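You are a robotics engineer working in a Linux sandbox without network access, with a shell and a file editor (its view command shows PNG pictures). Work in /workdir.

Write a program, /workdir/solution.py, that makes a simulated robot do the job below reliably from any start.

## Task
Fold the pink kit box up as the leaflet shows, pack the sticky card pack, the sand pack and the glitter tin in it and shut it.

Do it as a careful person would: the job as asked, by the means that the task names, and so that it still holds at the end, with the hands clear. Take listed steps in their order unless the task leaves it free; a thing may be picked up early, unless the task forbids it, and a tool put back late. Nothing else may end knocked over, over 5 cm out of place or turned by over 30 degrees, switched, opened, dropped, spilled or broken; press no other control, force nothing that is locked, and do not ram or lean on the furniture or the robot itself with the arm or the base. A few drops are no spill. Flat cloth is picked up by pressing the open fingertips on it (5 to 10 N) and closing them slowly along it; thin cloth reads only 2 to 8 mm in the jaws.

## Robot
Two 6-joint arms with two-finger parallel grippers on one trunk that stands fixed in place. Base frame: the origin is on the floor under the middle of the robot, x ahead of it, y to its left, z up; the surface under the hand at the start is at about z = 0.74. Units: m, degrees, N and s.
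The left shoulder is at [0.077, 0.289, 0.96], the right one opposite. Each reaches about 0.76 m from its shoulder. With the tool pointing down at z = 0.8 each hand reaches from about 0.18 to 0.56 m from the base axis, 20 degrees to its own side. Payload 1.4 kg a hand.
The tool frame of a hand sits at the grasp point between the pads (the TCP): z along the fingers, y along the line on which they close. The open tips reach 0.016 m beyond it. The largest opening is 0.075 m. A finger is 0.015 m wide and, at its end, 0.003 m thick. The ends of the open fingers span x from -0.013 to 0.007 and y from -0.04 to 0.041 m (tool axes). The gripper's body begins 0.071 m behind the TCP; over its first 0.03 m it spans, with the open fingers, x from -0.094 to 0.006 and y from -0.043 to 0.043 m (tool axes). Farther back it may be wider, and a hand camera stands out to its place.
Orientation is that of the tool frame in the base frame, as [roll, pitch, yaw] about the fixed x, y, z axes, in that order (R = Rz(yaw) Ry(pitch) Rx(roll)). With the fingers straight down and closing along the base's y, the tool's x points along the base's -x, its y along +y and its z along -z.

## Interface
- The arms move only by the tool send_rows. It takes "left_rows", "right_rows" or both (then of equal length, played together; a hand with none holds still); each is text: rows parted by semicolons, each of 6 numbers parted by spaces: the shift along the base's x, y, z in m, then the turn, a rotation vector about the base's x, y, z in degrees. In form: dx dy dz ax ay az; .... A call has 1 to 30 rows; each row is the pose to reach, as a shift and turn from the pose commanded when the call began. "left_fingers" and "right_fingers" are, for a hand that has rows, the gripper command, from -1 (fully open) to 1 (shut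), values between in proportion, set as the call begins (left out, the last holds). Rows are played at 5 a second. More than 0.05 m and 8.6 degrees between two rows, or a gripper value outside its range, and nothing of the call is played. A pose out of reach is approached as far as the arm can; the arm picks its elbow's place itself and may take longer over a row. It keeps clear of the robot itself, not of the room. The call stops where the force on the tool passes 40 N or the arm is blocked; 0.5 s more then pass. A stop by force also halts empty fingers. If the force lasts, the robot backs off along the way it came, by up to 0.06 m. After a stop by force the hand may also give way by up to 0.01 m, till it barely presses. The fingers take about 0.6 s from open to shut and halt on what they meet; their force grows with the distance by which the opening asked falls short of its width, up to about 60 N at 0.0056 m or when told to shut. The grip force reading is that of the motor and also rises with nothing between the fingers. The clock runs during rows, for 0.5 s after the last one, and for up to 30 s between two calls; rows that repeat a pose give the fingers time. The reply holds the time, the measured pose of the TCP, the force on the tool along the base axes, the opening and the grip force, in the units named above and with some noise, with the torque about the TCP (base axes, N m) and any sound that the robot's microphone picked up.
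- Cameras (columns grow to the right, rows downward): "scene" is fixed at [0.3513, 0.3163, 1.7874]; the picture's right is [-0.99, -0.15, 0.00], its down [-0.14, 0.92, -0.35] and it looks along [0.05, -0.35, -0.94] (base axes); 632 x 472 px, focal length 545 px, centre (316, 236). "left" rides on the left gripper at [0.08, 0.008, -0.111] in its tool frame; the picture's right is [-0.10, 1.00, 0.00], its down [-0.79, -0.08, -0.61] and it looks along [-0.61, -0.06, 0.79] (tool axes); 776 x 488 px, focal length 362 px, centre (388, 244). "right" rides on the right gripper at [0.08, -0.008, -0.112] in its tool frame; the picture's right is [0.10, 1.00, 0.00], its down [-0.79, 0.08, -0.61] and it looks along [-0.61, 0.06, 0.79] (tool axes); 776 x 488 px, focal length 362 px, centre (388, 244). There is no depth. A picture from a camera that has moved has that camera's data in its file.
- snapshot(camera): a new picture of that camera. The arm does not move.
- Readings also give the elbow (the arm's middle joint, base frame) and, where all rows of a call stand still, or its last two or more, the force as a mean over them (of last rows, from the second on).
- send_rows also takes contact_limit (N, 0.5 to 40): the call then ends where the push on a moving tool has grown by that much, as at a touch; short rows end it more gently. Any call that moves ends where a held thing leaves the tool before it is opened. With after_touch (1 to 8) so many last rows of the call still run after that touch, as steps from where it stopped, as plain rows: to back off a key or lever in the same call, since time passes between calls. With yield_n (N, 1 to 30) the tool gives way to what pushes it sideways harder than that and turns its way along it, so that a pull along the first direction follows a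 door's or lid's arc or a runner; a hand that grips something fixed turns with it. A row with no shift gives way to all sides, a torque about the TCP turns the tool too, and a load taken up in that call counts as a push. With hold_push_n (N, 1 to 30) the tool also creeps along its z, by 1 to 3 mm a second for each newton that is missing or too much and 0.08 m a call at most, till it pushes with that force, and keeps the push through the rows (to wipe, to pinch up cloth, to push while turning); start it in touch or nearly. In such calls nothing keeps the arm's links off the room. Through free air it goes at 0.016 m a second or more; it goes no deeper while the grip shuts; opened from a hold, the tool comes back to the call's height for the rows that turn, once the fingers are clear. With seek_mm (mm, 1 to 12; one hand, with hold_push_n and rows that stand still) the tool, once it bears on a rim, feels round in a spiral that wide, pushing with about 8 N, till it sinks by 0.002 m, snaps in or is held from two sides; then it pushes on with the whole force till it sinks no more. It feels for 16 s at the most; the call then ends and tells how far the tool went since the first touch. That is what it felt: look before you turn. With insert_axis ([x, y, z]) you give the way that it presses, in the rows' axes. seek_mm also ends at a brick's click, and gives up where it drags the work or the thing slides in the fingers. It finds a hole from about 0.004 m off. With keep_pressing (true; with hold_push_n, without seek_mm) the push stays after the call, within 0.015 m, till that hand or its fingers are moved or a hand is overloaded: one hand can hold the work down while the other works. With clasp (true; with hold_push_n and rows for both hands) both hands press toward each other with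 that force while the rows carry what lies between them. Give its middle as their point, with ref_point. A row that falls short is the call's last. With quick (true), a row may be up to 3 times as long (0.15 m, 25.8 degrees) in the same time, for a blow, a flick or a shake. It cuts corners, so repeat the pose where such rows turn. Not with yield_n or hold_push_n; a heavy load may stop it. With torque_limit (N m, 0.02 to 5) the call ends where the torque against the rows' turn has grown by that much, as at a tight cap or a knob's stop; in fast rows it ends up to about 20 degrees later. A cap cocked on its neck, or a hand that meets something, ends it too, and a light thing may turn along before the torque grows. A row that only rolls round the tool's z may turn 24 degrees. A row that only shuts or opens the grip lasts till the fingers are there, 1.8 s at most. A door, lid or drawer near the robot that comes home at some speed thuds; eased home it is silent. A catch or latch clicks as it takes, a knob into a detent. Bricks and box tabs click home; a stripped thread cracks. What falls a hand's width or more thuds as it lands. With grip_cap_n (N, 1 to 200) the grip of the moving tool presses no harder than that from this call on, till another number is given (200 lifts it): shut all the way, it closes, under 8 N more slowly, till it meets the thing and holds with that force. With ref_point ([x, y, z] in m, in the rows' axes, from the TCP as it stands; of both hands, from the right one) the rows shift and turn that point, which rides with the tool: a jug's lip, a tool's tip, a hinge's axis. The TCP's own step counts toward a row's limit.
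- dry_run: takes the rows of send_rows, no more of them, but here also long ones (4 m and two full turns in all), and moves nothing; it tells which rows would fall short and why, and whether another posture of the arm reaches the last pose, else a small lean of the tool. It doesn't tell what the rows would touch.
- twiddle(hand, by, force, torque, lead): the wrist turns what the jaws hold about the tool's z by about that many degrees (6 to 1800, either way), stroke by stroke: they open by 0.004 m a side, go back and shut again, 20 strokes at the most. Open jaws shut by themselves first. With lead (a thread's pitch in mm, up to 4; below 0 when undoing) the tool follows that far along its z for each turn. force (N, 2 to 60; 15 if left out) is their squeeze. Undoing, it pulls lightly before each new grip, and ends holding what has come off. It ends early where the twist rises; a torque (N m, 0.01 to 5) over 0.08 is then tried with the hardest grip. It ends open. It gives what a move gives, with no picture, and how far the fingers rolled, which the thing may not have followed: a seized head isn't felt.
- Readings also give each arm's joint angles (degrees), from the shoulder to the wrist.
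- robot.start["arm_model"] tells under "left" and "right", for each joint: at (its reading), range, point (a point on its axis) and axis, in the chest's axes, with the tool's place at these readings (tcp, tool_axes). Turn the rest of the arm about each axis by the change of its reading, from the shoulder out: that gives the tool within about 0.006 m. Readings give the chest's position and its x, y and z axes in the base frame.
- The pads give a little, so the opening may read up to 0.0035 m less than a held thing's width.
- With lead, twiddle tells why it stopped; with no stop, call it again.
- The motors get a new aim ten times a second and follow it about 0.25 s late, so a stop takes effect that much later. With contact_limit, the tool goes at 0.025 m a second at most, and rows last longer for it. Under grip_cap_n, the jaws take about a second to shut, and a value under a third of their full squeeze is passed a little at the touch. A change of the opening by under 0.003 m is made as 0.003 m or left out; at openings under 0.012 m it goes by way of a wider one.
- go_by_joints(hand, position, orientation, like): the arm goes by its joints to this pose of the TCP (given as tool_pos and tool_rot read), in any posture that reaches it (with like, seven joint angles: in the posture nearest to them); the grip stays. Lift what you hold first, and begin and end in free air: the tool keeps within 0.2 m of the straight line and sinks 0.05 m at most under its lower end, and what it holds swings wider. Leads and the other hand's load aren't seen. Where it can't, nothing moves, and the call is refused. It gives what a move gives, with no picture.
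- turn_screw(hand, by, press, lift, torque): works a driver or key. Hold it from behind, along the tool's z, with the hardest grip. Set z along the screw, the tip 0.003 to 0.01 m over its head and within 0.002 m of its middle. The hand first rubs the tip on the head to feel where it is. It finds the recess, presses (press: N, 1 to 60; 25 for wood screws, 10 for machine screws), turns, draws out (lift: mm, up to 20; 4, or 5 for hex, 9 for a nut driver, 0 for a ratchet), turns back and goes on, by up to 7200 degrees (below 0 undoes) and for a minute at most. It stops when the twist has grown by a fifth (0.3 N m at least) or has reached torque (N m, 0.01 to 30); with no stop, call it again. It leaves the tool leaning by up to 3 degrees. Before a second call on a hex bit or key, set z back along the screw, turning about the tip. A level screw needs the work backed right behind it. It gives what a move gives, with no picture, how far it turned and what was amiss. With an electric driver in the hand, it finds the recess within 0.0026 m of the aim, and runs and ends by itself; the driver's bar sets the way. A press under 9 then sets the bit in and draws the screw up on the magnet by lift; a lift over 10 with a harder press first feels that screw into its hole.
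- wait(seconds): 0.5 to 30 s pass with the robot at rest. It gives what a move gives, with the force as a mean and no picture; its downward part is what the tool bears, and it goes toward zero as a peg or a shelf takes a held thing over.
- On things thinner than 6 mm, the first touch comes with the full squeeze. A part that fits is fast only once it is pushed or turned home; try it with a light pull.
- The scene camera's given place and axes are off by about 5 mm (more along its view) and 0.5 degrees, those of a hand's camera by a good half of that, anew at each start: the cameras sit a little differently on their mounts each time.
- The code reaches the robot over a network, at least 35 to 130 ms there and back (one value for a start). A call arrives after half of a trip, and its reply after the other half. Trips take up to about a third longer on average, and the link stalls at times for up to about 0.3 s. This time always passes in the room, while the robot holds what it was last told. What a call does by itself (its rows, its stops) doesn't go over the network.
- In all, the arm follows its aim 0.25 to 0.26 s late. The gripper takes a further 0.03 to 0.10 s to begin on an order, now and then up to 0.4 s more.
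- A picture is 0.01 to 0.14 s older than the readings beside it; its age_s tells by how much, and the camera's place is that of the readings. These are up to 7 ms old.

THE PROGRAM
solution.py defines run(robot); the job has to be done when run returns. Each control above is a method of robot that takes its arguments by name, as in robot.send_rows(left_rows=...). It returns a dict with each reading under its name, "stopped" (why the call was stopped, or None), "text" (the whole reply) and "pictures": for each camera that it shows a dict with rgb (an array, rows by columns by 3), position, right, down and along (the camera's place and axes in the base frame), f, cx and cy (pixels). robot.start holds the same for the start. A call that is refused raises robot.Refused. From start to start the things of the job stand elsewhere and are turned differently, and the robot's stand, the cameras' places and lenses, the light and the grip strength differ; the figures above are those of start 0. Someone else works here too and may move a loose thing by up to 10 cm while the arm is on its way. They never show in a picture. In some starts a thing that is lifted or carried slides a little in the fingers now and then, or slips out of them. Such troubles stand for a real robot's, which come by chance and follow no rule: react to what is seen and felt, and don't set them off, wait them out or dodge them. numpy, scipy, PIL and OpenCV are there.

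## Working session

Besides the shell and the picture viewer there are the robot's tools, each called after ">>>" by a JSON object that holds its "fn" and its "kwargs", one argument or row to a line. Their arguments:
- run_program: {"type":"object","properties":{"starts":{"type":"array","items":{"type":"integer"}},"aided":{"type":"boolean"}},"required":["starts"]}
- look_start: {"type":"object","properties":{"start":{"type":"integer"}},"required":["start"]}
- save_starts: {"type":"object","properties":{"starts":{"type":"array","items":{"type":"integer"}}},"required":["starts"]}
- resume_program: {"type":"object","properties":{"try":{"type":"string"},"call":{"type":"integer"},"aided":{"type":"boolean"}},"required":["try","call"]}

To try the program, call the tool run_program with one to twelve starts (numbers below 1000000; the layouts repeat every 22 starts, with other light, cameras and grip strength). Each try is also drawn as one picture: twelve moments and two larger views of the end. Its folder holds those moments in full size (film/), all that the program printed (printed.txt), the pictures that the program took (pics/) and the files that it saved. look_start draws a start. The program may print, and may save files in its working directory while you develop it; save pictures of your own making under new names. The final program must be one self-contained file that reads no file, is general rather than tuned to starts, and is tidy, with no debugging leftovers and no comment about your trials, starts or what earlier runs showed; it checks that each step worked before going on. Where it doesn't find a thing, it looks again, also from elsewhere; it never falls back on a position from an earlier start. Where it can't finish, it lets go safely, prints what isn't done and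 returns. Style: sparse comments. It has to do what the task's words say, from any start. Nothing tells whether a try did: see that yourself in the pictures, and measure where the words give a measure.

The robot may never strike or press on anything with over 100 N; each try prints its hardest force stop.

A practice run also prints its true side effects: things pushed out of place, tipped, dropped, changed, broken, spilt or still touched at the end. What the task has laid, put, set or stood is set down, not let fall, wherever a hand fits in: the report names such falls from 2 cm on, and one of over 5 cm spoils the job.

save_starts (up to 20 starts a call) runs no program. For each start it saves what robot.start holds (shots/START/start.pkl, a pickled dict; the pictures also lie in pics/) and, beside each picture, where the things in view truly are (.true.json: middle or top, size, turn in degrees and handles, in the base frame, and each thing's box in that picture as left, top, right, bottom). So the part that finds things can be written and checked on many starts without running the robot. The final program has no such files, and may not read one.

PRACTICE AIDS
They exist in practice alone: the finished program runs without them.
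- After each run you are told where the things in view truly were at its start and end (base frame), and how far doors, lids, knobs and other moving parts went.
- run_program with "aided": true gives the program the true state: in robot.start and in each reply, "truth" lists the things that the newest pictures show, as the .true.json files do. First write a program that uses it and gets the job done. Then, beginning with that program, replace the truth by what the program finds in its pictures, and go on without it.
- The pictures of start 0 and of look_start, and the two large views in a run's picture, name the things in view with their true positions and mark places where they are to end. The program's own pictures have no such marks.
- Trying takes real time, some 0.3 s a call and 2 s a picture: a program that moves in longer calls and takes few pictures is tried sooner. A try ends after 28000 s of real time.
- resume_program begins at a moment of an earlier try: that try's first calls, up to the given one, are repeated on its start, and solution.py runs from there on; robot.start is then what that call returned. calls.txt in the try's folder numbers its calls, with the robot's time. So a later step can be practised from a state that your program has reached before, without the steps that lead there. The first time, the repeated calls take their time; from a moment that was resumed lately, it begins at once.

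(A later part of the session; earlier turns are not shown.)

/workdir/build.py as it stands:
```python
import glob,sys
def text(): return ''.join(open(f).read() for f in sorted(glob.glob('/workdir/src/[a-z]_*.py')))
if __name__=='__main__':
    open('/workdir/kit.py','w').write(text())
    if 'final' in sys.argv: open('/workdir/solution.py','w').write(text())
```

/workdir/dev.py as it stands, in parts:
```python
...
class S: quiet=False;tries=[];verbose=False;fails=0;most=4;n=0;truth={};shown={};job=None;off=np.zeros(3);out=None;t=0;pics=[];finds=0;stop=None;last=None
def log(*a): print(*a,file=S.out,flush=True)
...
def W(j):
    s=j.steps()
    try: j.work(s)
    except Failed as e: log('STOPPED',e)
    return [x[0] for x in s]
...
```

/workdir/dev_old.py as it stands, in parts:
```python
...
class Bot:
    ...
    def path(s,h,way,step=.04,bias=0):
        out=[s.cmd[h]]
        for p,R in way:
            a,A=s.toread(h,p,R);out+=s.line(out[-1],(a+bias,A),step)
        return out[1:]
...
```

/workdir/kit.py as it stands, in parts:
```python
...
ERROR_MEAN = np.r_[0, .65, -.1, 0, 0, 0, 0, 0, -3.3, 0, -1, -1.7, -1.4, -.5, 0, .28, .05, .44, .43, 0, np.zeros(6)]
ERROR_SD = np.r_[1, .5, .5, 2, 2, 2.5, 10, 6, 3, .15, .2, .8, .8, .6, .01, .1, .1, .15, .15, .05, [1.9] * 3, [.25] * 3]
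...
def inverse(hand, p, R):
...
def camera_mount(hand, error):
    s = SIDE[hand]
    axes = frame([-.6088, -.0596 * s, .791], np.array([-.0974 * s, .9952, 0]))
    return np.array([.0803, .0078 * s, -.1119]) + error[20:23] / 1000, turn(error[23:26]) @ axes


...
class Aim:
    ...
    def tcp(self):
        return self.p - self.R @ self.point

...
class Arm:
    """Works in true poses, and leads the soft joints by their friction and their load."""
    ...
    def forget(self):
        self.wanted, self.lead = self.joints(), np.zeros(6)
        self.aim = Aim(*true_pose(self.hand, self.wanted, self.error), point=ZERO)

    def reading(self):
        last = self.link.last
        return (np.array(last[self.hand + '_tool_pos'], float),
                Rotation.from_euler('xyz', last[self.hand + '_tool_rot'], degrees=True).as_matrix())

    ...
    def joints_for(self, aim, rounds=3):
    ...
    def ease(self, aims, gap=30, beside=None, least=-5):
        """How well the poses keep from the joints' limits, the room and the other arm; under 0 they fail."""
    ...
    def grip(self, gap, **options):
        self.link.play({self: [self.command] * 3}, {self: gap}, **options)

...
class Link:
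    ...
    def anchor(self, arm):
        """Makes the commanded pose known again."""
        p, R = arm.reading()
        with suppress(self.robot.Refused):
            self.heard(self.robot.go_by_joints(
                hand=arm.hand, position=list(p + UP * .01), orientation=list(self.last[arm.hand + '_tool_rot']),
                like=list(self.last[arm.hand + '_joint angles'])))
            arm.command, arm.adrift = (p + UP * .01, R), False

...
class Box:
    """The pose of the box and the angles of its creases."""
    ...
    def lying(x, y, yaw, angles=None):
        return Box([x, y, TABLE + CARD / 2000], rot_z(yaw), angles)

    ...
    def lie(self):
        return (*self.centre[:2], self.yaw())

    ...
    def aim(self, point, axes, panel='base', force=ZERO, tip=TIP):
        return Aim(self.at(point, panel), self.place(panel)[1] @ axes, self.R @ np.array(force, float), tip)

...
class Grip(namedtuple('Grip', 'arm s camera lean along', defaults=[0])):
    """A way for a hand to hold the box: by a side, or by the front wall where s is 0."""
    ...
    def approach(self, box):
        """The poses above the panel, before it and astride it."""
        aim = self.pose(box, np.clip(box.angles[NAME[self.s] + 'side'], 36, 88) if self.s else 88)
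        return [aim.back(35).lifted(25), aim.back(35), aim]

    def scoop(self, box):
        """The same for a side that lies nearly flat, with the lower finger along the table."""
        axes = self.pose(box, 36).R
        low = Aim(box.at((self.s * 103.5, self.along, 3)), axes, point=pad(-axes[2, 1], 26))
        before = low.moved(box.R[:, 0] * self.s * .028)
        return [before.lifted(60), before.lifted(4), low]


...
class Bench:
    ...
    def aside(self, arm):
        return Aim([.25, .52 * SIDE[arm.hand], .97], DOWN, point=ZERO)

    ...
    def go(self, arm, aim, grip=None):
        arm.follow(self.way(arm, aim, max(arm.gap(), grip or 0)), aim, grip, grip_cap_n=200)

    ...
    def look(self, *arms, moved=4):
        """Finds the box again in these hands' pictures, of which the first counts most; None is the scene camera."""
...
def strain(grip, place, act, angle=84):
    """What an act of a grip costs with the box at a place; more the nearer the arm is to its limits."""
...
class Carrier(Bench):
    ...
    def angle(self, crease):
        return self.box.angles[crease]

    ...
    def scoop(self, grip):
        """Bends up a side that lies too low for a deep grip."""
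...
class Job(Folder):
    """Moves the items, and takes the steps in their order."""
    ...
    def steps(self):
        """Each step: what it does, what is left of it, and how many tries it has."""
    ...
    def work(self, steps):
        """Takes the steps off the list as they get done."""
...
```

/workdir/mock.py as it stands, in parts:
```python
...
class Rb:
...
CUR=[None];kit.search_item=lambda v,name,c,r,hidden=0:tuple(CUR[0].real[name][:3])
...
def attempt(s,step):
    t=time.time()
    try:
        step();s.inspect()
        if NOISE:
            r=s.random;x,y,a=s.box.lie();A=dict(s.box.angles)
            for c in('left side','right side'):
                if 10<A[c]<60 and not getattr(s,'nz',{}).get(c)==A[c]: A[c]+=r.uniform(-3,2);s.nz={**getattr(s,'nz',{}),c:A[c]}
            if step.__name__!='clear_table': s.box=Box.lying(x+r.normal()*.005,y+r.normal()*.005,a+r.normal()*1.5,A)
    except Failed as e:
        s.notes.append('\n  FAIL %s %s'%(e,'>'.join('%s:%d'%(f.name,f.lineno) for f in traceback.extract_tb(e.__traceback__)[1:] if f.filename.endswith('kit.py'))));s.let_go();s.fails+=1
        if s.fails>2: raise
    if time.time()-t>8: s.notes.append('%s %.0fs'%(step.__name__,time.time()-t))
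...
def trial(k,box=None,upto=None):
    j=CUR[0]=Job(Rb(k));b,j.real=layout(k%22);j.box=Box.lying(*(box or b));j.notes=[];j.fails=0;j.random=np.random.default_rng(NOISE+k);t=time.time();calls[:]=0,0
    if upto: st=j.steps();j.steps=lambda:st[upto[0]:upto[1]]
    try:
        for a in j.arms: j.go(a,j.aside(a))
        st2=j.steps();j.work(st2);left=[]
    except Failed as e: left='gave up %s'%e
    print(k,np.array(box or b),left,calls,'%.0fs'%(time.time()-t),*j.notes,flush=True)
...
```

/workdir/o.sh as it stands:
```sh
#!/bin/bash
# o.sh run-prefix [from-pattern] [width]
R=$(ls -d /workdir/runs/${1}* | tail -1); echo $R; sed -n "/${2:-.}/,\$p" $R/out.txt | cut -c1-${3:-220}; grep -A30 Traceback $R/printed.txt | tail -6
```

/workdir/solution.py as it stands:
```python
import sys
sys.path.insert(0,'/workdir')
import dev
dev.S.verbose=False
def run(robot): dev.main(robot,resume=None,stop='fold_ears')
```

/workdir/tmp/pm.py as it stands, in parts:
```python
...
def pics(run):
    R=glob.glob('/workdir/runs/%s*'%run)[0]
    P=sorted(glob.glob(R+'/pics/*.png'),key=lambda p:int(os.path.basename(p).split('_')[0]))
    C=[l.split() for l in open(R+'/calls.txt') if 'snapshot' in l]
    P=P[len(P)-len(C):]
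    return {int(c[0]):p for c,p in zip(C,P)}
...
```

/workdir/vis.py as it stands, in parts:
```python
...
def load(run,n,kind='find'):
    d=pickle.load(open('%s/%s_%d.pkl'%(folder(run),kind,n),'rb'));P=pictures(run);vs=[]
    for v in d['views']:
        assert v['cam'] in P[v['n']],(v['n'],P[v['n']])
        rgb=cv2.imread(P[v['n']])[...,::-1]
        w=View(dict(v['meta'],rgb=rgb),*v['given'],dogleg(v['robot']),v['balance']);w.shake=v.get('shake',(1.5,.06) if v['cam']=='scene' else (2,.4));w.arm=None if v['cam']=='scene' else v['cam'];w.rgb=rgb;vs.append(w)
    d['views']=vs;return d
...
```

>>> {"fn": "run_program", "kwargs": {
  "starts": [123]
}}

```text
start 123: the program ran to its end; ended at 502 s after 328 calls; force stops 0; side effects: none; picture: runs/111_start123/film.png
truly, at the start (base frame, m): pink kit box middle [0.397, -0.122, 0.741], turned 29.0 degrees; sticky card pack middle [0.344, -0.379, 0.748], turned -118.0 degrees; pink kit box inside top [0.397, -0.12, 0.743], turned 29.0 degrees; sand pack middle [0.558, 0.171, 0.749], turned 156.0 degrees; glitter tin middle [0.424, 0.172, 0.749], turned 86.0 degrees; pink kit box left front ear middle [0.357, -0.253, 0.741], turned to -0.0 degrees (shut 90.0, open 0.0); pink kit box lid middle [0.31, 0.034, 0.741], turned to -0.0 degrees (shut 90.0, open 0.0); pink kit box lid flap middle [0.27, 0.105, 0.741], turned to 0.0 degrees (shut 90.0, open 0.0); pink kit box left lid wing middle [0.231, -0.008, 0.741], turned to 0.0 degrees (shut 90.0, open 0.0); pink kit box front wall middle [0.442, -0.202, 0.741], turned to -0.0 degrees (shut 90.0, open 0.0); pink kit box left side middle [0.311, -0.17, 0.741], turned to -0.0 degrees (shut 90.0, open 0.0); pink kit box wall top middle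 [0.455, -0.224, 0.741], turned to -0.0 degrees (shut 90.0, open 0.0); pink kit box inner wall middle [0.468, -0.247, 0.741], turned to 0.0 degrees (shut 90.0, open 0.0); pink kit box right lid wing middle [0.386, 0.08, 0.741], turned to 0.0 degrees (shut 90.0, open 0.0); pink kit box back wall middle [0.353, -0.042, 0.741], turned to -0.0 degrees (shut 90.0, open 0.0); pink kit box left back ear middle [0.267, -0.091, 0.741], turned to 0.0 degrees (shut 90.0, open 0.0)
truly, at the end (base frame, m): pink kit box middle [0.419, -0.018, 0.742], turned -180.0 degrees; sticky card pack middle [0.379, -0.458, 0.748], turned -122.0 degrees; pink kit box inside top [0.419, -0.019, 0.743], turned -180.0 degrees; sand pack middle [0.377, 0.382, 0.749], turned 156.0 degrees; glitter tin middle [0.487, 0.383, 0.749], turned 86.0 degrees; pink kit box lid flap middle [0.421, -0.278, 0.742], turned to 0.0 degrees (shut 90.0, open 0.0); pink kit box right lid wing middle [0.331, -0.199, 0.742], turned to 1.4 degrees (shut 90.0, open 0.0); pink kit box lid middle [0.42, -0.196, 0.742], turned to 0.1 degrees (shut 90.0, open 0.0); pink kit box right back ear middle [0.335, -0.109, 0.763], turned to -12.4 degrees (shut 90.0, open 0.0); pink kit box inner wall middle [0.418, 0.125, 0.742], turned to -0.0 degrees (shut 90.0, open 0.0); pink kit box right front ear middle [0.333, 0.075, 0.763], turned to -12.1 degrees (shut 90.0, open 0.0); pink kit box left lid wing middle [0.509, -0.198, 0.742], turned to 0.4 degrees (shut 90.0, open 0.0); pink kit box back wall middle [0.419, -0.11, 0.742], turned to -0.1 degrees (shut 90.0, open 0.0); pink kit box wall top middle [0.418, 0.1, 0.742], turned to 0.1 degrees (shut 90.0, open 0.0); pink kit box front wall middle [0.418, 0.074, 0.742],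 turned to 0.0 degrees (shut 90.0, open 0.0); pink kit box left back ear middle [0.504, -0.108, 0.763], turned to -14.2 degrees (shut 90.0, open 0.0)
truly, parts that move: pink kit box left front ear turns from 90 (shut) to 0 (open) degrees: -0 at the start, -33.1 to -0 on the way, -13.9 at the end; pink kit box lid turns from 90 (shut) to 0 (open) degrees: -0 at the start, -0 to 2.2 on the way, 0.1 at the end; pink kit box lid flap turns from 90 (shut) to 0 (open) degrees: 0 at the start, 0 to 0 on the way, 0 at the end; pink kit box left lid wing turns from 90 (shut) to 0 (open) degrees: 0 at the start, 0 to 0.4 on the way, 0.4 at the end; pink kit box front wall turns from 90 (shut) to 0 (open) degrees: -0 at the start, -0 to 2.2 on the way, 0 at the end; pink kit box left side turns from 90 (shut) to 0 (open) degrees: -0 at the start, -0 to 149.9 on the way, 85.5 at the end; pink kit box wall top turns from 90 (shut) to 0 (open) degrees: -0 at the start, -0 to 0.1 on the way, 0.1 at the end; pink kit box inner wall turns from 90 (shut) to 0 (open) degrees: 0 at the start, 0 to 0 on the way, -0 at the end
Trouble: the sticky card pack has been moved
```

```bash
cd /workdir; python3 build.py final; ./o.sh 111 'fold_sides' 200 | grep -v ' look ' | head -80; grep 'look' runs/111_start123/out.txt | tail -12
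```

```text
/workdir/runs/111_start123
=== #204 fold_sides  t=298 real=252 [393 -120 29]
#220 drag:1526>fold_sides L e[-1 -1 1] F[-1 1 -6] g0.0 R e[-12 -3 0] F[4 0 -4] g0.0 q[22 54 75 29 93 0] miss[ 0.  -0.2  0.2  2.1  1.4 -0.2]
=== #227 fold_sides  t=336 real=298 [445 -101 66]
=== #266 fold_sides  t=399 real=364 [445 -100 67]
#286 take:1605>stroke L e[-9 -5 3] F[1 1 -3] g2.2
#293 overfold:1610>stroke L e[7 -4 4] F[-2 -3 -10] g1.9
=== #305 fold_sides  t=465 real=444 [426 -50 120]
#313 take:1605>stroke R e[8 1 1] F[-2 -4 -7] g2.2
=== #328 fold_ears  t=502 real=490 [415 -17 -180]
halted
END t=502 real=490 calls=328 
#203 look slr 0.96 moved[-1 0] 0.1   
#206 look l 0.98 moved[-1 0] -0.3   
#214 look rl 0.94 moved[-2 1] 0.4   
#226 look slr 0.94 moved[7 -4] 5.7   
#229 look l 0.88 moved[1 1] -0.2   
#237 look rl 0.91 moved[0 0] 0.7   
#265 look slr 0.94 moved[0 0] 0.2  ls=38 rs=15  
#268 look l 0.85 moved[-2 0] 0.1   
#280 look l 0.85 moved[-6 -8] -0.1  rs=44  
#304 look slr 0.97 moved[2 3] -0.3  rbe=-11 rfe=-14 rs=86  
#307 look r 0.97 moved[3 -2] 0.4   
#327 look slr 1.00 moved[0 2] 0.1  lbe=-14 ls=86 lfe=-14  
```

```bash
cd /workdir; cat > tmp/t123.py <<'E'
import sys; sys.path.insert(0,'/workdir')
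from mock import *
import mock
def sub_trial(place,angles,seed,err=None):
    j=CUR[0]=Job(Rb(13));j.real={};j.notes=[];j.fails=0;j.random=np.random.default_rng(seed)
    j.box=Box.lying(*place,angles)
    strain.cache_clear()
    if err is not None:
        r=np.random.default_rng(err)
        for a in j.arms: a.error=ERROR_MEAN+ERROR_SD*r.normal(size=len(ERROR_SD));a.forget()
    try:
        for a in j.arms: j.go(a,j.aside(a))
        j.work(j.steps()[1:2]);left=''
    except Failed as e: left='gave up %s'%e
    print(np.array(place),left,*j.notes,flush=True)
r=np.random.default_rng(1)
for k in range(8):
    sub_trial((.39+r.normal()*.01,-.01+r.normal()*.01,136+r.normal()*8),{'right side':85,'left side':r.uniform(30,38),'right front ear':-12,'right back ear':-12},k,k)
E
time python3 tmp/t123.py
```

```text
[  0.39  -0.   138.64]  r-1(42 -2 180)3 r-1(42 -2 180)0
[  0.4   -0.01 131.7 ]  r-1(42 -2 180)3 r-1(42 -2 180)0
[  0.39  -0.01 136.23]  r-1(40 -1 165)2 r-1(42 -2 180)1
[  0.38  -0.01 132.14]  r-1(42 -2 180)4 r-1(42 -2 180)0
[  0.39  -0.01 129.74]  r-1(42 -2 180)4 r-1(42 -2 180)0
[  0.39  -0.01 146.35]  l1(39 -1 135)1 r-1(40 -1 150)1 r-1(42 -2 180)2
[  0.36  -0.03 134.6 ]  r-1(42 -2 180)4 r-1(42 -2 180)0
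[  0.39  -0.01 152.94]  r1(39 -1 135)1 r-1(40 -1 150)1 r-1(42 -2 180)2
real	0m14.113s
user	0m13.732s
sys	0m0.171s
```

```bash
cd /workdir; ls runs/110_start123/pics | tail -50 | tr '\n' ' '; cat tmp/pm.py; sed -n 255,294p runs/110_start123/calls.txt | tr '\n' ';'
```

```text
320_right.json 320_right.png 322_right.json 322_right.png 326_scene.json 326_scene.png 327_left.json 327_left.png 328_right.json 328_right.png 330_right.json 330_right.png 334_scene.json 334_scene.png 335_left.json 335_left.png 336_right.json 336_right.png 338_left.json 338_left.png 354_scene.json 354_scene.png 355_left.json 355_left.png 356_right.json 356_right.png 358_right.json 358_right.png 362_scene.json 362_scene.png 363_left.json 363_left.png 364_right.json 364_right.png 366_right.json 366_right.png 371_scene.json 371_scene.png 372_left.json 372_left.png 373_right.json 373_right.png 375_left.json 375_left.png 388_scene.json 388_scene.png 389_left.json 389_left.png 390_right.json 390_right.png import sys,glob,os,re
from PIL import Image
def pics(run):
    R=glob.glob('/workdir/runs/%s*'%run)[0]
    P=sorted(glob.glob(R+'/pics/*.png'),key=lambda p:int(os.path.basename(p).split('_')[0]))
    C=[l.split() for l in open(R+'/calls.txt') if 'snapshot' in l]
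    P=P[len(P)-len(C):]
    return {int(c[0]):p for c,p in zip(C,P)}
if __name__=='__main__':
    m=pics(sys.argv[1]);ns=[n for n in m if int(sys.argv[2])<=n<=int(sys.argv[3])]
    ims=[Image.open(m[n]).convert('RGB').resize((620,420)) for n in ns]
    W=Image.new('RGB',(620*3,420*((len(ims)+2)//3)))
    for k,i in enumerate(ims): W.paste(i,(620*(k%3),420*(k//3)))
    W.save('/workdir/tmp/pm.png');print([(n,os.path.basename(m[n])) for n in ns])
255 393.9 s send_rows;256 394.7 s send_rows;257 396.1 s send_rows;258 397.0 s send_rows;259 397.8 s send_rows;260 397.9 s snapshot;261 399.0 s send_rows;262 400.2 s send_rows;263 401.0 s send_rows;264 401.8 s send_rows;265 403.2 s send_rows;266 405.6 s send_rows;267 408.3 s send_rows;268 409.2 s send_rows;269 410.0 s send_rows;270 410.9 s send_rows;271 414.5 s send_rows;272 418.1 s wait;273 421.5 s send_rows;274 425.6 s send_rows;275 426.4 s send_rows;276 427.3 s send_rows;277 428.1 s send_rows;278 428.9 s send_rows;279 431.1 s send_rows;280 432.2 s send_rows;281 438.5 s send_rows;282 438.6 s snapshot;283 438.7 s snapshot;284 438.8 s snapshot;285 442.7 s send_rows;286 442.8 s snapshot;287 443.8 s send_rows;288 445.2 s send_rows;289 448.5 s send_rows;290 448.6 s snapshot;291 448.7 s snapshot;292 448.8 s snapshot;293 452.6 s send_rows;294 452.6 s snapshot;
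```

```bash
cd /workdir; cat > tmp/t123b.py <<'E'
import sys; sys.path.insert(0,'/workdir');sys.path.insert(0,'/workdir/tmp')
from kit import *
import json,pm
np.set_printoptions(precision=3,suppress=True,linewidth=200)
m=pm.pics('110_start123')
for n in (286,294,302,321,329,338):
    j=json.load(open(m[n].replace('.png','.json')))
    hand='left' if 'left' in m[n] else 'right'
    at,ax=camera_mount(hand,ERROR_MEAN)
    C=np.array([j['right'],j['down'],j['along']]).T
    R=C@ax.T;p=np.array(j['position'])-R@at
    print(n,hand,p,R[:,2],R[:,0],inverse(hand,p,R).round())
E
python3 tmp/t123b.py; python3 tmp/pm.py 110_start123 282 302
```

```text
286 right [ 0.504 -0.151  0.802] [-0.144  0.824 -0.548] [-0.82 -0.41 -0.4 ] [  3.  72.  44.  73.  34. -40.]
294 right [ 0.506 -0.15   0.8  ] [-0.14   0.825 -0.548] [-0.818 -0.408 -0.406] [  4.  73.  44.  73.  34. -40.]
302 left [0.374 0.011 0.841] [ 0.034 -0.056 -0.998] [-0.702 -0.712  0.016] [36. 37. 87. 52. 89. 82.]
321 right [ 0.509 -0.112  0.804] [-0.137  0.827 -0.545] [-0.813 -0.408 -0.415] [  8.  71.  46.  65.  33. -33.]
329 right [ 0.506 -0.111  0.806] [-0.138  0.828 -0.544] [-0.818 -0.405 -0.409] [  8.  70.  48.  65.  33. -32.]
338 left [0.374 0.049 0.84 ] [ 0.042 -0.066 -0.997] [-0.699 -0.715  0.017] [32. 33. 96. 48. 88. 78.]
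[(282, '318_scene.png'), (283, '319_left.png'), (284, '320_right.png'), (286, '322_right.png'), (290, '326_scene.png'), (291, '327_left.png'), (292, '328_right.png'), (294, '330_right.png'), (298, '334_scene.png'), (299, '335_left.png'), (300, '336_right.png'), (302, '338_left.png')]
```

View /workdir/tmp/pm.png

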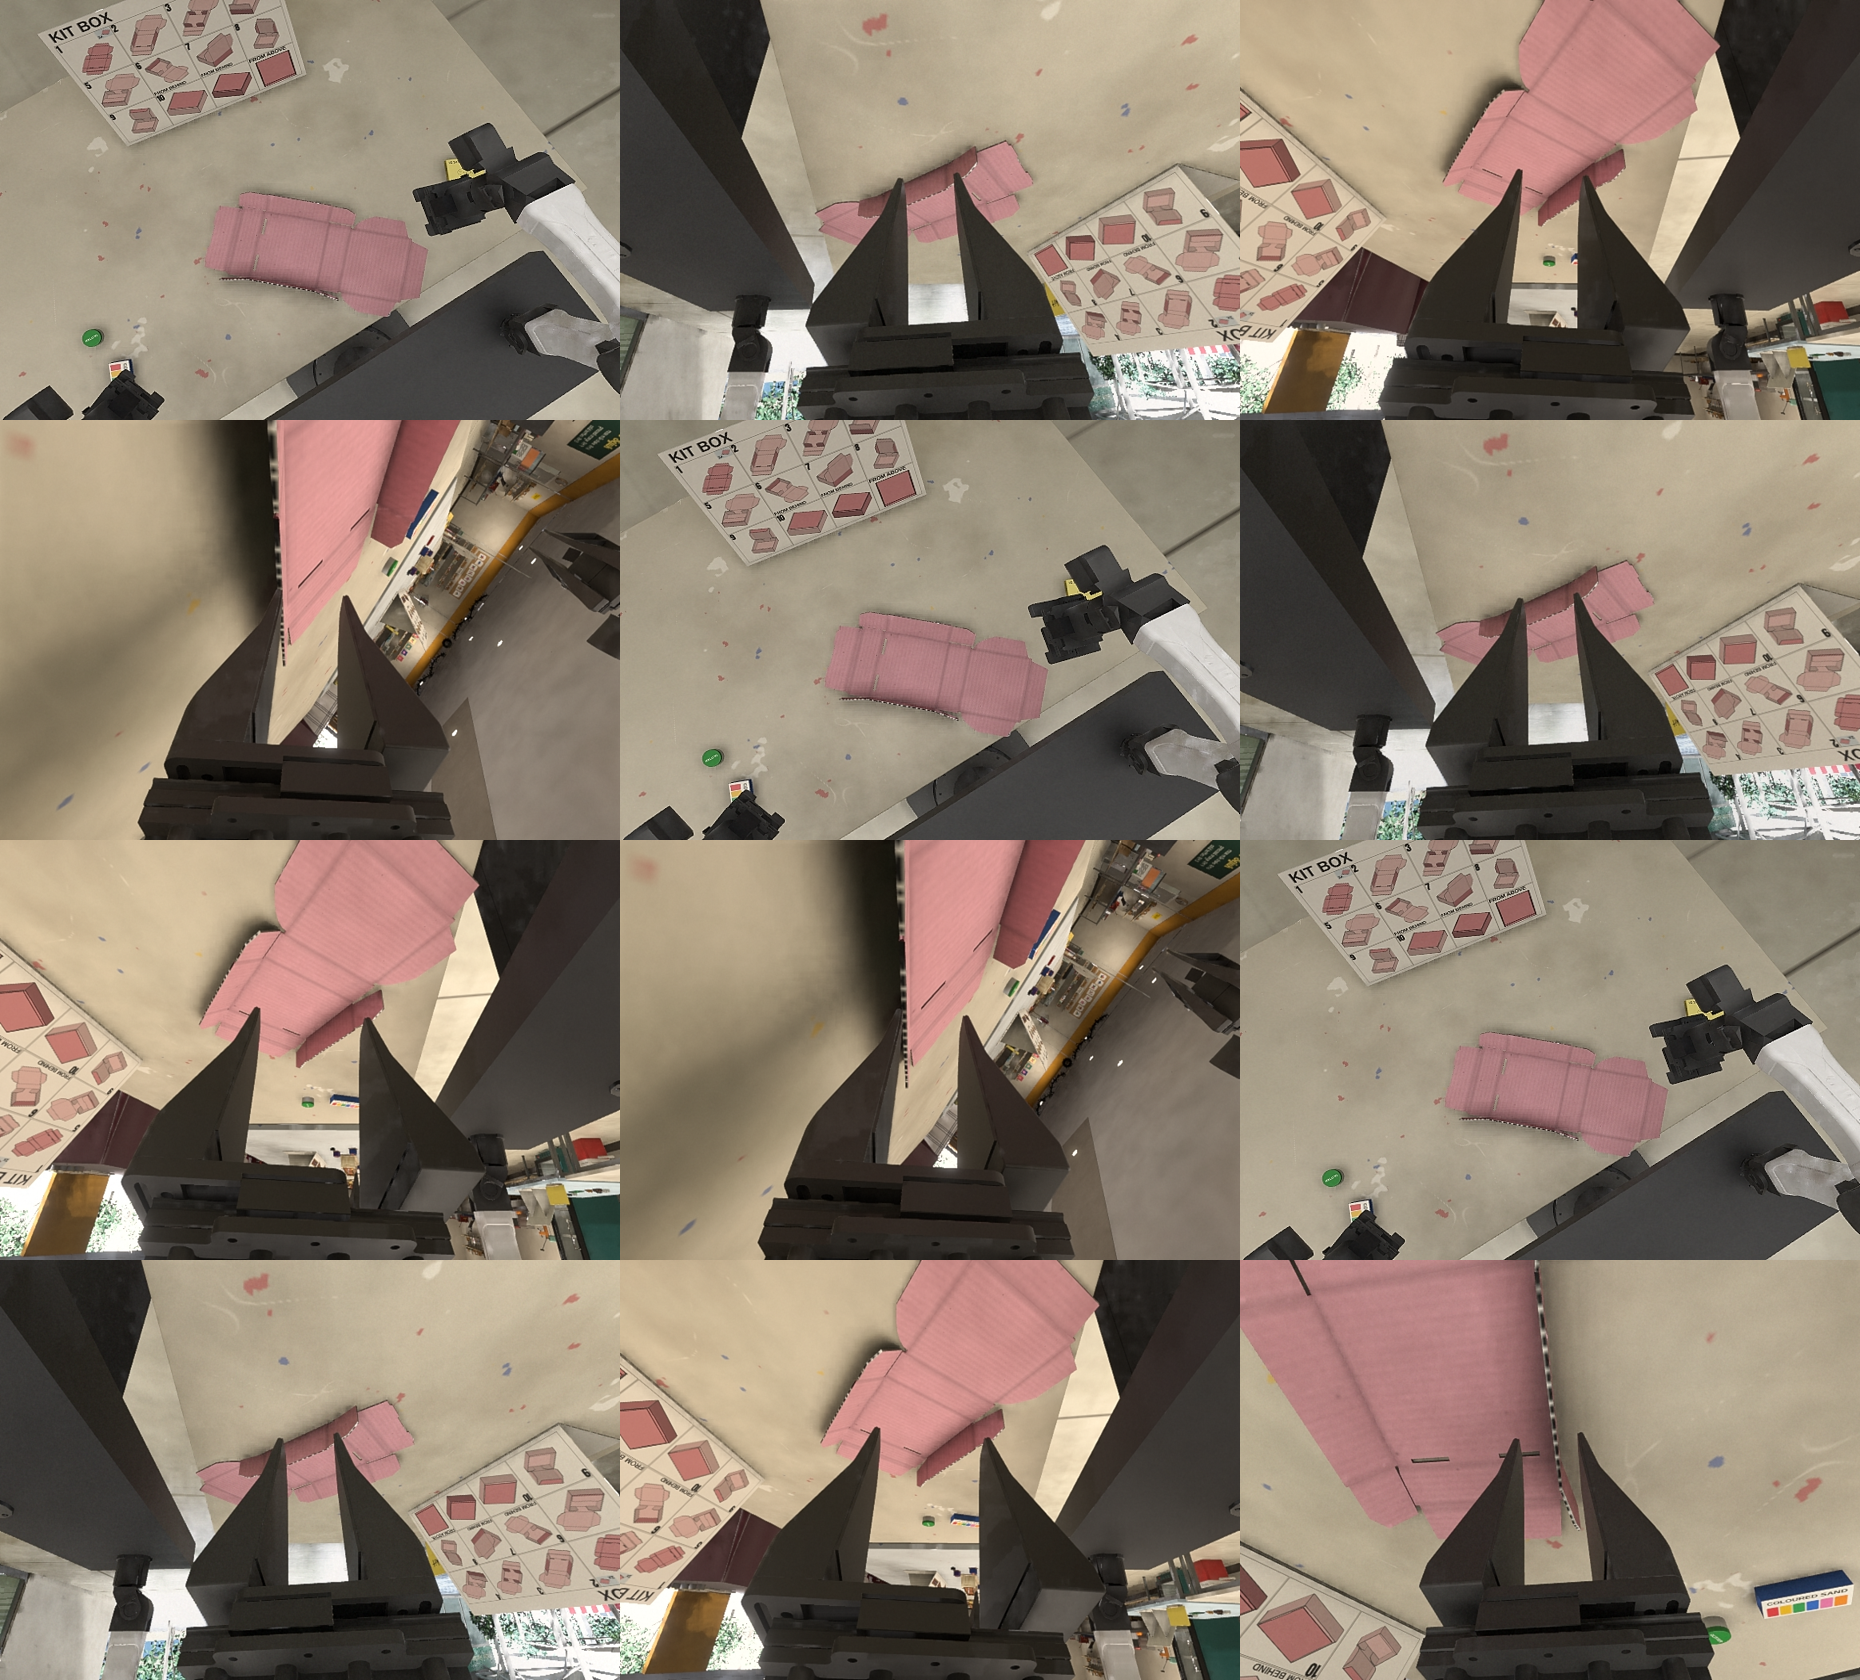

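```bash
cd /workdir; cat > tmp/t123c.py <<'E'
import sys; sys.path.insert(0,'/workdir')
from mock import *
j=Job(Rb(13))
for place in ((.39,-.05,136),(.39,-.01,136)):
  for ang in (30,34,37,42):
    box=Box.lying(*place,{'right side':85,'left side':ang})
    g=Grip(j.right,-1,-1,27)
    print(place,ang,'strain %.1f'%strain(g,place,'take',ang),[ (None if (q:=j.right.joints_for(a,2)) is None else q.round().astype(int).tolist(),round(j.right.ease([a]),1)) for a in g.approach(box)+g.scoop(box)*(ang<=30)],g.approach(box)[0].tcp(),g.approach(box)[0].R[:,2])
E
python3 tmp/t123c.py
```

```text
(0.39, -0.05, 136) 30 strain inf [(None, -99), (None, -99), (None, -99), (None, -99), (None, -99), (None, -99)] [ 0.5  -0.13  0.81] [-0.83  0.17 -0.52]
(0.39, -0.05, 136) 34 strain inf [(None, -99), (None, -99), (None, -99)] [ 0.5  -0.13  0.81] [-0.83  0.17 -0.52]
(0.39, -0.05, 136) 37 strain inf [(None, -99), (None, -99), (None, -99)] [ 0.5  -0.13  0.81] [-0.83  0.17 -0.54]
(0.39, -0.05, 136) 42 strain inf [(None, -99), (None, -99), (None, -99)] [ 0.5  -0.12  0.81] [-0.79  0.13 -0.6 ]
(0.39, -0.01, 136) 30 strain inf [(None, -99), (None, -99), (None, -99), (None, -99), (None, -99), (None, -99)] [ 0.5  -0.09  0.81] [-0.83  0.17 -0.52]
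(0.39, -0.01, 136) 34 strain inf [(None, -99), (None, -99), (None, -99)] [ 0.5  -0.09  0.81] [-0.83  0.17 -0.52]
(0.39, -0.01, 136) 37 strain inf [(None, -99), (None, -99), (None, -99)] [ 0.5  -0.09  0.81] [-0.83  0.17 -0.54]
(0.39, -0.01, 136) 42 strain inf [(None, -99), (None, -99), (None, -99)] [ 0.5  -0.08  0.81] [-0.79  0.13 -0.6 ]
```

```bash
cd /workdir; sed -i 's/Grip(j.right,-1,-1,27)/Grip(j.right,-1,1,39)/' tmp/t123c.py; python3 tmp/t123c.py;  sed -i 's/Grip(j.right,-1,1,39)/Grip(j.right,-1,1,27)/' tmp/t123c.py; python3 tmp/t123c.py
```

```text
(0.39, -0.05, 136) 30 strain 0.0 [([0, 55, 82, 44, 27, -26], np.float64(23.0)), ([0, 59, 82, 41, 27, -26], np.float64(23.0)), ([4, 59, 85, 29, 27, -17], np.float64(16.2)), ([2, 56, 75, 48, 27, -23], np.float64(22.9)), ([2, 64, 75, 40, 27, -23], np.float64(20.2)), ([4, 59, 85, 29, 27, -18], np.float64(16.2))] [ 0.46 -0.16  0.8 ] [-0.02  0.89 -0.46]
(0.39, -0.05, 136) 34 strain 0.0 [([0, 55, 82, 44, 27, -26], np.float64(23.0)), ([0, 59, 82, 41, 27, -26], np.float64(23.0)), ([4, 59, 85, 29, 27, -17], np.float64(16.2))] [ 0.46 -0.16  0.8 ] [-0.02  0.89 -0.46]
(0.39, -0.05, 136) 37 strain 0.0 [([0, 54, 83, 43, 28, -26], np.float64(23.7)), ([0, 58, 83, 39, 28, -26], np.float64(23.7)), ([4, 59, 86, 28, 28, -17], np.float64(17.2))] [ 0.46 -0.16  0.8 ] [-0.01  0.88 -0.47]
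(0.39, -0.05, 136) 42 strain 0.0 [([2, 50, 89, 37, 31, -24], np.float64(27.2)), ([2, 53, 89, 33, 31, -24], np.float64(27.2)), ([6, 55, 91, 23, 32, -16], np.float64(22.2))] [ 0.46 -0.16  0.81] [ 0.02  0.85 -0.52]
(0.39, -0.01, 136) 30 strain 0.0 [([5, 53, 86, 32, 27, -15], np.float64(23.2)), ([5, 57, 86, 28, 27, -15], np.float64(23.2)), ([9, 58, 88, 17, 28, -7], np.float64(16.2)), ([7, 55, 79, 36, 27, -12], np.float64(23.4)), ([7, 62, 79, 29, 27, -12], np.float64(20.2)), ([9, 59, 88, 18, 28, -7], np.float64(16.2))] [ 0.46 -0.12  0.8 ] [-0.02  0.89 -0.46]
(0.39, -0.01, 136) 34 strain 0.0 [([5, 53, 86, 32, 27, -15], np.float64(23.2)), ([5, 57, 86, 28, 27, -15], np.float64(23.2)), ([9, 58, 88, 17, 28, -7], np.float64(16.2))] [ 0.46 -0.12  0.8 ] [-0.02  0.89 -0.46]
(0.39, -0.01, 136) 37 strain 0.0 [([6, 52, 87, 31, 28, -15], np.float64(24.0)), ([6, 56, 87, 27, 28, -15], np.float64(24.0)), ([10, 58, 89, 17, 29, -7], np.float64(17.2))] [ 0.46 -0.12  0.8 ] [-0.01  0.88 -0.47]
(0.39, -0.01, 136) 42 strain 0.0 [([7, 48, 92, 27, 32, -14], np.float64(28.0)), ([7, 52, 92, 23, 32, -14], np.float64(28.0)), ([11, 54, 92, 14, 33, -7], np.float64(22.2))] [ 0.46 -0.12  0.81] [ 0.02  0.85 -0.52]
(0.39, -0.05, 136) 30 strain 3.9 [([3, 69, 52, 76, 33, -39], np.float64(9.7)), ([3, 72, 52, 73, 33, -39], np.float64(12.8)), ([6, 71, 59, 62, 32, -32], np.float64(23.6)), ([4, 72, 41, 82, 33, -37], np.float64(3.8)), ([4, 79, 42, 75, 33, -37], np.float64(8.3)), ([6, 71, 58, 63, 32, -33], np.float64(23.3))] [ 0.47 -0.16  0.81] [-0.2   0.83 -0.52]
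(0.39, -0.05, 136) 34 strain 0.0 [([3, 69, 52, 76, 33, -39], np.float64(9.7)), ([3, 72, 52, 73, 33, -39], np.float64(12.8)), ([6, 71, 59, 62, 32, -32], np.float64(23.6))] [ 0.47 -0.16  0.81] [-0.2   0.83 -0.52]
(0.39, -0.05, 136) 37 strain 0.0 [([3, 68, 54, 74, 34, -38], np.float64(11.6)), ([3, 71, 54, 71, 34, -38], np.float64(14.8)), ([7, 70, 61, 61, 33, -32], np.float64(25.3))] [ 0.47 -0.16  0.81] [-0.2   0.82 -0.54]
(0.39, -0.05, 136) 42 strain 0.0 [([4, 61, 63, 66, 37, -35], np.float64(20.2)), ([4, 64, 64, 62, 37, -35], np.float64(23.6)), ([8, 64, 68, 53, 36, -29], np.float64(32.5))] [ 0.47 -0.15  0.81] [-0.16  0.79 -0.6 ]
(0.39, -0.01, 136) 30 strain 0.0 [([7, 67, 55, 68, 32, -30], np.float64(18.4)), ([8, 70, 56, 64, 32, -30], np.float64(21.5)), ([11, 70, 61, 54, 31, -24], np.float64(27.3)), ([8, 70, 45, 73, 32, -29], np.float64(11.0)), ([8, 76, 46, 66, 32, -29], np.float64(11.8)), ([11, 70, 61, 54, 31, -24], np.float64(27.3))] [ 0.47 -0.12  0.81] [-0.2   0.83 -0.52]
(0.39, -0.01, 136) 34 strain 0.0 [([7, 67, 55, 68, 32, -30], np.float64(18.4)), ([8, 70, 56, 64, 32, -30], np.float64(21.5)), ([11, 70, 61, 54, 31, -24], np.float64(27.3))] [ 0.47 -0.12  0.81] [-0.2   0.83 -0.52]
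(0.39, -0.01, 136) 37 strain 0.0 [([8, 66, 57, 66, 33, -30], np.float64(20.0)), ([8, 69, 57, 63, 33, -30], np.float64(23.2)), ([11, 69, 62, 53, 32, -23], np.float64(28.1))] [ 0.47 -0.12  0.81] [-0.2   0.82 -0.54]
(0.39, -0.01, 136) 42 strain 0.0 [([9, 60, 65, 59, 36, -27], np.float64(27.4)), ([9, 63, 66, 55, 36, -27], np.float64(30.9)), ([12, 64, 69, 46, 36, -21], np.float64(32.2))] [ 0.47 -0.11  0.81] [-0.16  0.79 -0.6 ]
```

```bash
cd /workdir; cat x.sh; cat src/e_sight.py | sed -n 1,162p; ls runs/111_start123/*.pkl | grep state
```

```text
#!/bin/bash
# x.sh module run call [verbose]: stub that runs an experiment
cd /workdir; python3 build.py
cat > solution.py <<Y
import sys
sys.path.insert(0,'/workdir');sys.path.insert(0,'/workdir/tmp')
import dev,$1
dev.S.verbose=${4:-False}
def run(robot): dev.main(robot,resume=('$2',$3),then=$1.then)
Y


FIXED = np.full(6 + len(CREASES), .001)


def share(box, views):
    shown, matched = agreement(box, views)
    return matched.sum() / max(shown.sum(), 25)


def misfit(box, view):
    """How many spots of a view are pink beside the box, or aren't on it."""
    rows, columns = np.mgrid[3:view.pink.shape[0]:7, 3:view.pink.shape[1]:7].reshape(2, -1)
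    covered = np.isfinite(box.hit(view.position, view.rays(np.c_[columns, rows]))).any(0)
    return view.free[rows, columns] @ np.where(covered, view.pink[rows, columns] < .25, view.pink[rows, columns] > .75)


def merit(box, views):
    shown, matched = agreement(box, views)
    return np.sum(matched - .6 * shown) - .4 * sum(misfit(box, view) for view in views)


def search_lid(box, views):
    """The back wall, the lid and its flap as they best explain where the views are pink."""
    options = [box.bent({'back wall': wall, 'lid': lid, 'lid flap': flap})
               for wall, lid, flap in product(range(2, 91, 11), range(2, 91, 11), (0, 35, 70))]
    return min(options, key=lambda option: sum(misfit(option, view) for view in views))


def doubtful(box, views, creases, least):
    """Whether the views bear out less than this part of what hangs on the creases."""
    panels = MOVES[:, [CREASES.index(crease) for crease in creases]].any(1)
    shown, matched = [each[panels].sum() for each in agreement(box, views)]
    return shown >= 8 and matched < least * shown


class Sight:
    """Takes the pictures, and learns from views of the flat blank how the arms and the cameras truly stand."""

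    def __init__(self, link, arms):
        self.link, self.arms, self.balance, self.evidence = link, arms, {}, Counter()
        scene = link.robot.start['pictures']['scene']
        self.scene = np.array(scene['position']), np.transpose([scene[axis] for axis in ('right', 'down', 'along')])
        # Both arms' errors, the scene camera's shift and turn, and the blank's pose.
        self.state = np.r_[ERROR_MEAN, ERROR_MEAN, np.zeros(9)]
        self.spread = np.diag(np.r_[ERROR_SD, ERROR_SD, 4, 4, 7, .4, .4, .4, 1, 1, 1] ** 2)

    def error(self, arm, state):
        return state[26 * self.arms.index(arm):][:26]

    def camera(self, arm, q, state):
        if arm is None:
            return self.scene[0] + state[52:55] / 1000, turn(state[55:58]) @ self.scene[1]
        return camera_pose(arm.hand, q, self.error(arm, state))

    def blank(self, state):
        return Box.lying(*state[58:60] / 1000, state[60])

    def view(self, arm=None):
        name, q = (arm.hand, arm.flexed()) if arm else ('scene', None)
        view = View(self.link.robot.snapshot(camera=name)['pictures'][name], *self.camera(arm, q, self.state),
                    np.vstack([each.body() for each in self.arms]), self.balance.get(name))
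        self.balance[name], view.arm, view.q = view.balance, arm, q
        view.shake = (2, .4) if arm else (1.5, .06) if self.knows_scene() else (8, .5)
        return view

    def knows_scene(self):
        return self.evidence[None] > 100

    def slopes(self, residual, state):
        miss = residual(state)
        return miss, np.transpose([(miss - residual(state + step)) * 100 for step in np.eye(len(state)) / 100])

    def update(self, residual, noise):
        state = self.state
        for _ in range(3):
            miss, J = self.slopes(residual, state)
            miss = miss + J @ (state - self.state)
            weight = np.linalg.inv(J @ self.spread @ J.T + noise)
            gain = self.spread @ J.T @ weight
            state = self.state + gain @ miss
        if miss @ weight @ miss > 60:
            return False
        self.state, self.spread = state, self.spread - gain @ J @ self.spread
        for arm in self.arms:
            arm.error = self.error(arm, state)
            arm.aim = Aim(*true_pose(arm.hand, arm.wanted, arm.error), point=ZERO)
        return True

    def place_blank(self, box):
        self.state[58:] = *box.centre[:2] * 1000, box.yaw()
        self.spread[58:], self.spread[:, 58:] = 0, 0
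        self.spread[58:, 58:] = np.diag([900, 900, 50])

    def learn(self, view):
        """Learns from where a view shows the blank; tells whether it did show it about there."""
        blank = self.blank(self.state)

        def residual(state):
            now, (position, axes) = self.blank(state), self.camera(view.arm, view.q, state)
            return np.r_[(now.at(blank.local(view.position)) - position) * 1000,
                         turn_of(now.R @ blank.R.T @ view.axes @ axes.T)]
        view.position, view.axes = view.given = self.camera(view.arm, view.q, self.state)
        J = self.slopes(residual, self.state)[1]
        sd = np.sqrt(np.diag(J @ self.spread @ J.T)).clip(max=[12] * 3 + [3] * 3) + np.repeat([4, .8], 3)
        if view.arm and sd[3:].max() > 2.2:
            seen = search_box(view, blank, .06, blank.yaw() + np.arange(-12, 13, 3))
            view.given = blank.at(seen.local(view.position)), blank.R @ seen.R.T @ view.axes
        information = fit_box(blank, [view], FIXED, [sd], 10)[2][-6:, -6:]
        noise = np.linalg.inv(information + np.diag((3 * sd) ** -2)) + np.diag(np.repeat([.4, .1], 3) ** 2)
        if share(blank, [view]) < .6 or not self.update(residual, noise):
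            return False
        self.evidence[view.arm] += agreement(blank, [view])[1].sum()
        return True

    def learn_mount(self, arm, views):
        """Learns from the open fingers' tips how the camera sits on the hand."""
        def tips(state):
            at, axes = camera_mount(arm.hand, self.error(arm, state))
            points = (np.array([[.0048, -.0399, .0149], [.0048, .0399, .0149]]) - at) @ axes
            return points[:, :2] / points[:, 2:] * views[0].f + views[0].middle
        seen = finger_tips(views, tips(self.state))
        self.update(lambda state: (seen - tips(state)).ravel(), np.eye(4) * .7)

    @staticmethod
    def find(guess, views, otherwise, fast, moved):
        """The box as the views show it, or None. Creases that aren't fast may stand in one of the other ways."""
        def fit(box, changed, moved):
            sd = [.01 if crease in fast else 10 if crease in changed else
                  4 if crease == 'back wall' and box.angles[crease] > 10 else 1.5 for crease in CREASES]
            shakes = [np.array([.7, .7, 2, .3, .3, .12]) if view.arm and view is views[0] else np.repeat(view.shake, 3)
                      for view in views]
            return fit_box(box, views, np.r_[moved, moved, .3, .4, .4, moved / 2, sd], shakes)[0]

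        def better(*boxes):
            return max(boxes, key=lambda each: merit(each, views))
        changed = set().union(*otherwise)
        box = fit(guess, changed, moved)
        if share(box, views) < .6 and not all(view.arm for view in views):
            for view in views:
                view.position, view.axes = view.given
            found = [fit(search_box(view, guess, .16, guess.yaw() + np.arange(-60, 61, 5)), changed, 6) for view in views]
            box = fit(better(box, *found), changed, 2)
        if 'lid' in changed and not all(view.arm for view in views):
            box = better(box, fit(search_lid(box, views), changed, 2))
        for crease in CREASES:
            if crease in changed - fast and doubtful(box, views, [crease], .85):
                box = better(box, fit(search_crease(box, views, crease, guess.angles[crease] + np.arange(-21, 13, 3)), (), 2))
        for angles in otherwise:
            if doubtful(box, views, angles, .8 if len(angles) > 1 else .65):
                box = better(box, fit(box.bent(angles), angles, 2))
        for crease in CREASES:
            least = .65 if crease in changed else .45 if box.angles[crease] < 60 else .3
            if crease not in fast and doubtful(box, views, [crease], least):
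                angles = np.arange(-15, 131, 3)
                if all(view.arm for view in views):
                    likely = [guess.angles[crease], *(each[crease] for each in otherwise if crease in each)]
                    angles = np.arange(min(likely) - 21, max(likely) + 22, 3)
                other = fit(search_crease(box, views, crease, angles), (), 2)
                if merit(other, views) > merit(box, views) + 3 and not doubtful(other, views, [crease], .65):
                    box = other
        return box.level() if share(box, views) > .55 else None
runs/111_start123/state_105.pkl
runs/111_start123/state_125.pkl
runs/111_start123/state_155.pkl
runs/111_start123/state_163.pkl
runs/111_start123/state_195.pkl
runs/111_start123/state_204.pkl
runs/111_start123/state_227.pkl
runs/111_start123/state_266.pkl
runs/111_start123/state_305.pkl
runs/111_start123/state_328.pkl
runs/111_start123/state_63.pkl
runs/111_start123/state_96.pkl
```

```bash
cd /workdir; cat > tmp/e123.py <<'E'
from dev import *
def then(j):
    for a in j.arms: a.command=a.reading();a.forget();a.adrift=False
    j.box=Box.lying(.39,-.05,136,j.box.angles)
    j.look(None,*j.arms,moved=10)
    def solve(self,aim,f=Arm.solve):
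        try: return f(self,aim)
        except Failed:
            q=self.joints_for(aim,2);log('UNREACH',self.hand,aim.tcp()*1000,aim.R[:,2]*100,q,'box',j.box.lie(),j.angle('left side'));raise
    Arm.solve=solve
    def take(self,grip,press=0,f=Job.take):
        log('TAKE',grip[1:],grip.arm.hand,self.box.lie(),j.angle('left side'),[(grip.arm.joints_for(a,2),round(grip.arm.ease([a]),1)) for a in grip.approach(self.box)+grip.scoop(self.box)]);f(self,grip,press)
    Job.take=take
    S.most=3
    return W(j)
E
./x.sh e123 111_start123 305 True
```

```text
(no output)
```

>>> {"fn": "resume_program", "kwargs": {
  "try": "110_start123",
  "call": 281,
  "aided": true
}}

```text
start 123: the program ran to its end; ended at 1030 s after 427 calls; force stops 0; side effects: none; picture: runs/112_start123/film.png
truly, at the start (base frame, m): pink kit box middle [0.397, -0.122, 0.741], turned 29.0 degrees; sticky card pack middle [0.344, -0.379, 0.748], turned -118.0 degrees; pink kit box inside top [0.397, -0.12, 0.743], turned 29.0 degrees; sand pack middle [0.558, 0.171, 0.749], turned 156.0 degrees; glitter tin middle [0.424, 0.172, 0.749], turned 86.0 degrees; pink kit box left front ear middle [0.357, -0.253, 0.741], turned to -0.0 degrees (shut 90.0, open 0.0); pink kit box lid middle [0.31, 0.034, 0.741], turned to -0.0 degrees (shut 90.0, open 0.0); pink kit box lid flap middle [0.27, 0.105, 0.741], turned to 0.0 degrees (shut 90.0, open 0.0); pink kit box left lid wing middle [0.231, -0.008, 0.741], turned to 0.0 degrees (shut 90.0, open 0.0); pink kit box front wall middle [0.442, -0.202, 0.741], turned to -0.0 degrees (shut 90.0, open 0.0); pink kit box left side middle [0.311, -0.17, 0.741], turned to -0.0 degrees (shut 90.0, open 0.0); pink kit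 box wall top middle [0.455, -0.224, 0.741], turned to -0.0 degrees (shut 90.0, open 0.0); pink kit box inner wall middle [0.468, -0.247, 0.741], turned to 0.0 degrees (shut 90.0, open 0.0); pink kit box right lid wing middle [0.386, 0.08, 0.741], turned to 0.0 degrees (shut 90.0, open 0.0); pink kit box back wall middle [0.353, -0.042, 0.741], turned to -0.0 degrees (shut 90.0, open 0.0); pink kit box left back ear middle [0.267, -0.091, 0.741], turned to 0.0 degrees (shut 90.0, open 0.0)
truly, at the end (base frame, m): pink kit box middle [0.413, -0.019, 0.741], turned -179.0 degrees; sticky card pack middle [0.44, -0.002, 0.751], turned -179.0 degrees; pink kit box inside top [0.413, -0.02, 0.743], turned -179.0 degrees; sand pack middle [0.38, 0.384, 0.749], turned 156.0 degrees; glitter tin middle [0.486, 0.385, 0.749], turned 86.0 degrees; pink kit box lid flap middle [0.418, -0.244, 0.831], turned to 68.7 degrees (shut 90.0, open 0.0); pink kit box right lid wing middle [0.344, -0.184, 0.803], turned to 87.6 degrees (shut 90.0, open 0.0); pink kit box lid middle [0.417, -0.187, 0.786], turned to 0.4 degrees (shut 90.0, open 0.0); pink kit box left lid wing middle [0.489, -0.181, 0.803], turned to 87.4 degrees (shut 90.0, open 0.0); pink kit box right back ear middle [0.363, -0.085, 0.764], turned to 91.3 degrees (shut 90.0, open 0.0); pink kit box back wall middle [0.415, -0.108, 0.751], turned to 23.9 degrees (shut 90.0, open 0.0); pink kit box wall top middle [0.412, 0.047, 0.787], turned to 79.0 degrees (shut 90.0, open 0.0); pink kit box left back ear middle [0.466, -0.083, 0.764], turned to 90.7 degrees (shut 90.0, open 0.0); pink kit box front wall middle [0.412, 0.051, 0.764], turned to 89.5 degrees (shut 90.0, open 0.0); pink kit box inner wall middle [0.412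, 0.044, 0.766], turned to 99.9 degrees (shut 90.0, open 0.0); pink kit box right side middle [0.336, -0.02, 0.764], turned to 89.2 degrees (shut 90.0, open 0.0)
truly, parts that move: pink kit box left front ear turns from 90 (shut) to 0 (open) degrees: -0 at the start, -34.5 to 154.8 on the way, 89.6 at the end; pink kit box lid turns from 90 (shut) to 0 (open) degrees: -0 at the start, -3.3 to 4.4 on the way, 0.4 at the end; pink kit box lid flap turns from 90 (shut) to 0 (open) degrees: 0 at the start, -13.8 to 122.3 on the way, 68.7 at the end; pink kit box left lid wing turns from 90 (shut) to 0 (open) degrees: 0 at the start, 0 to 153.7 on the way, 87.4 at the end; pink kit box front wall turns from 90 (shut) to 0 (open) degrees: -0 at the start, -0 to 90.7 on the way, 89.5 at the end; pink kit box left side turns from 90 (shut) to 0 (open) degrees: -0 at the start, -0 to 150.3 on the way, 88.8 at the end; pink kit box wall top turns from 90 (shut) to 0 (open) degrees: -0 at the start, -0 to 92.4 on the way, 79 at the end; pink kit box inner wall turns from 90 (shut) to 0 (open) degrees: 0 at the start, 0 to 110.5 on the way, 99.9 at the end
Trouble: a pose is out of the right hand's reach
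Trouble: a pose is out of the right hand's reach
Trouble: stopped in row 6 (left hand): the held thing left the tool; the commanded pose is now the measured one
```

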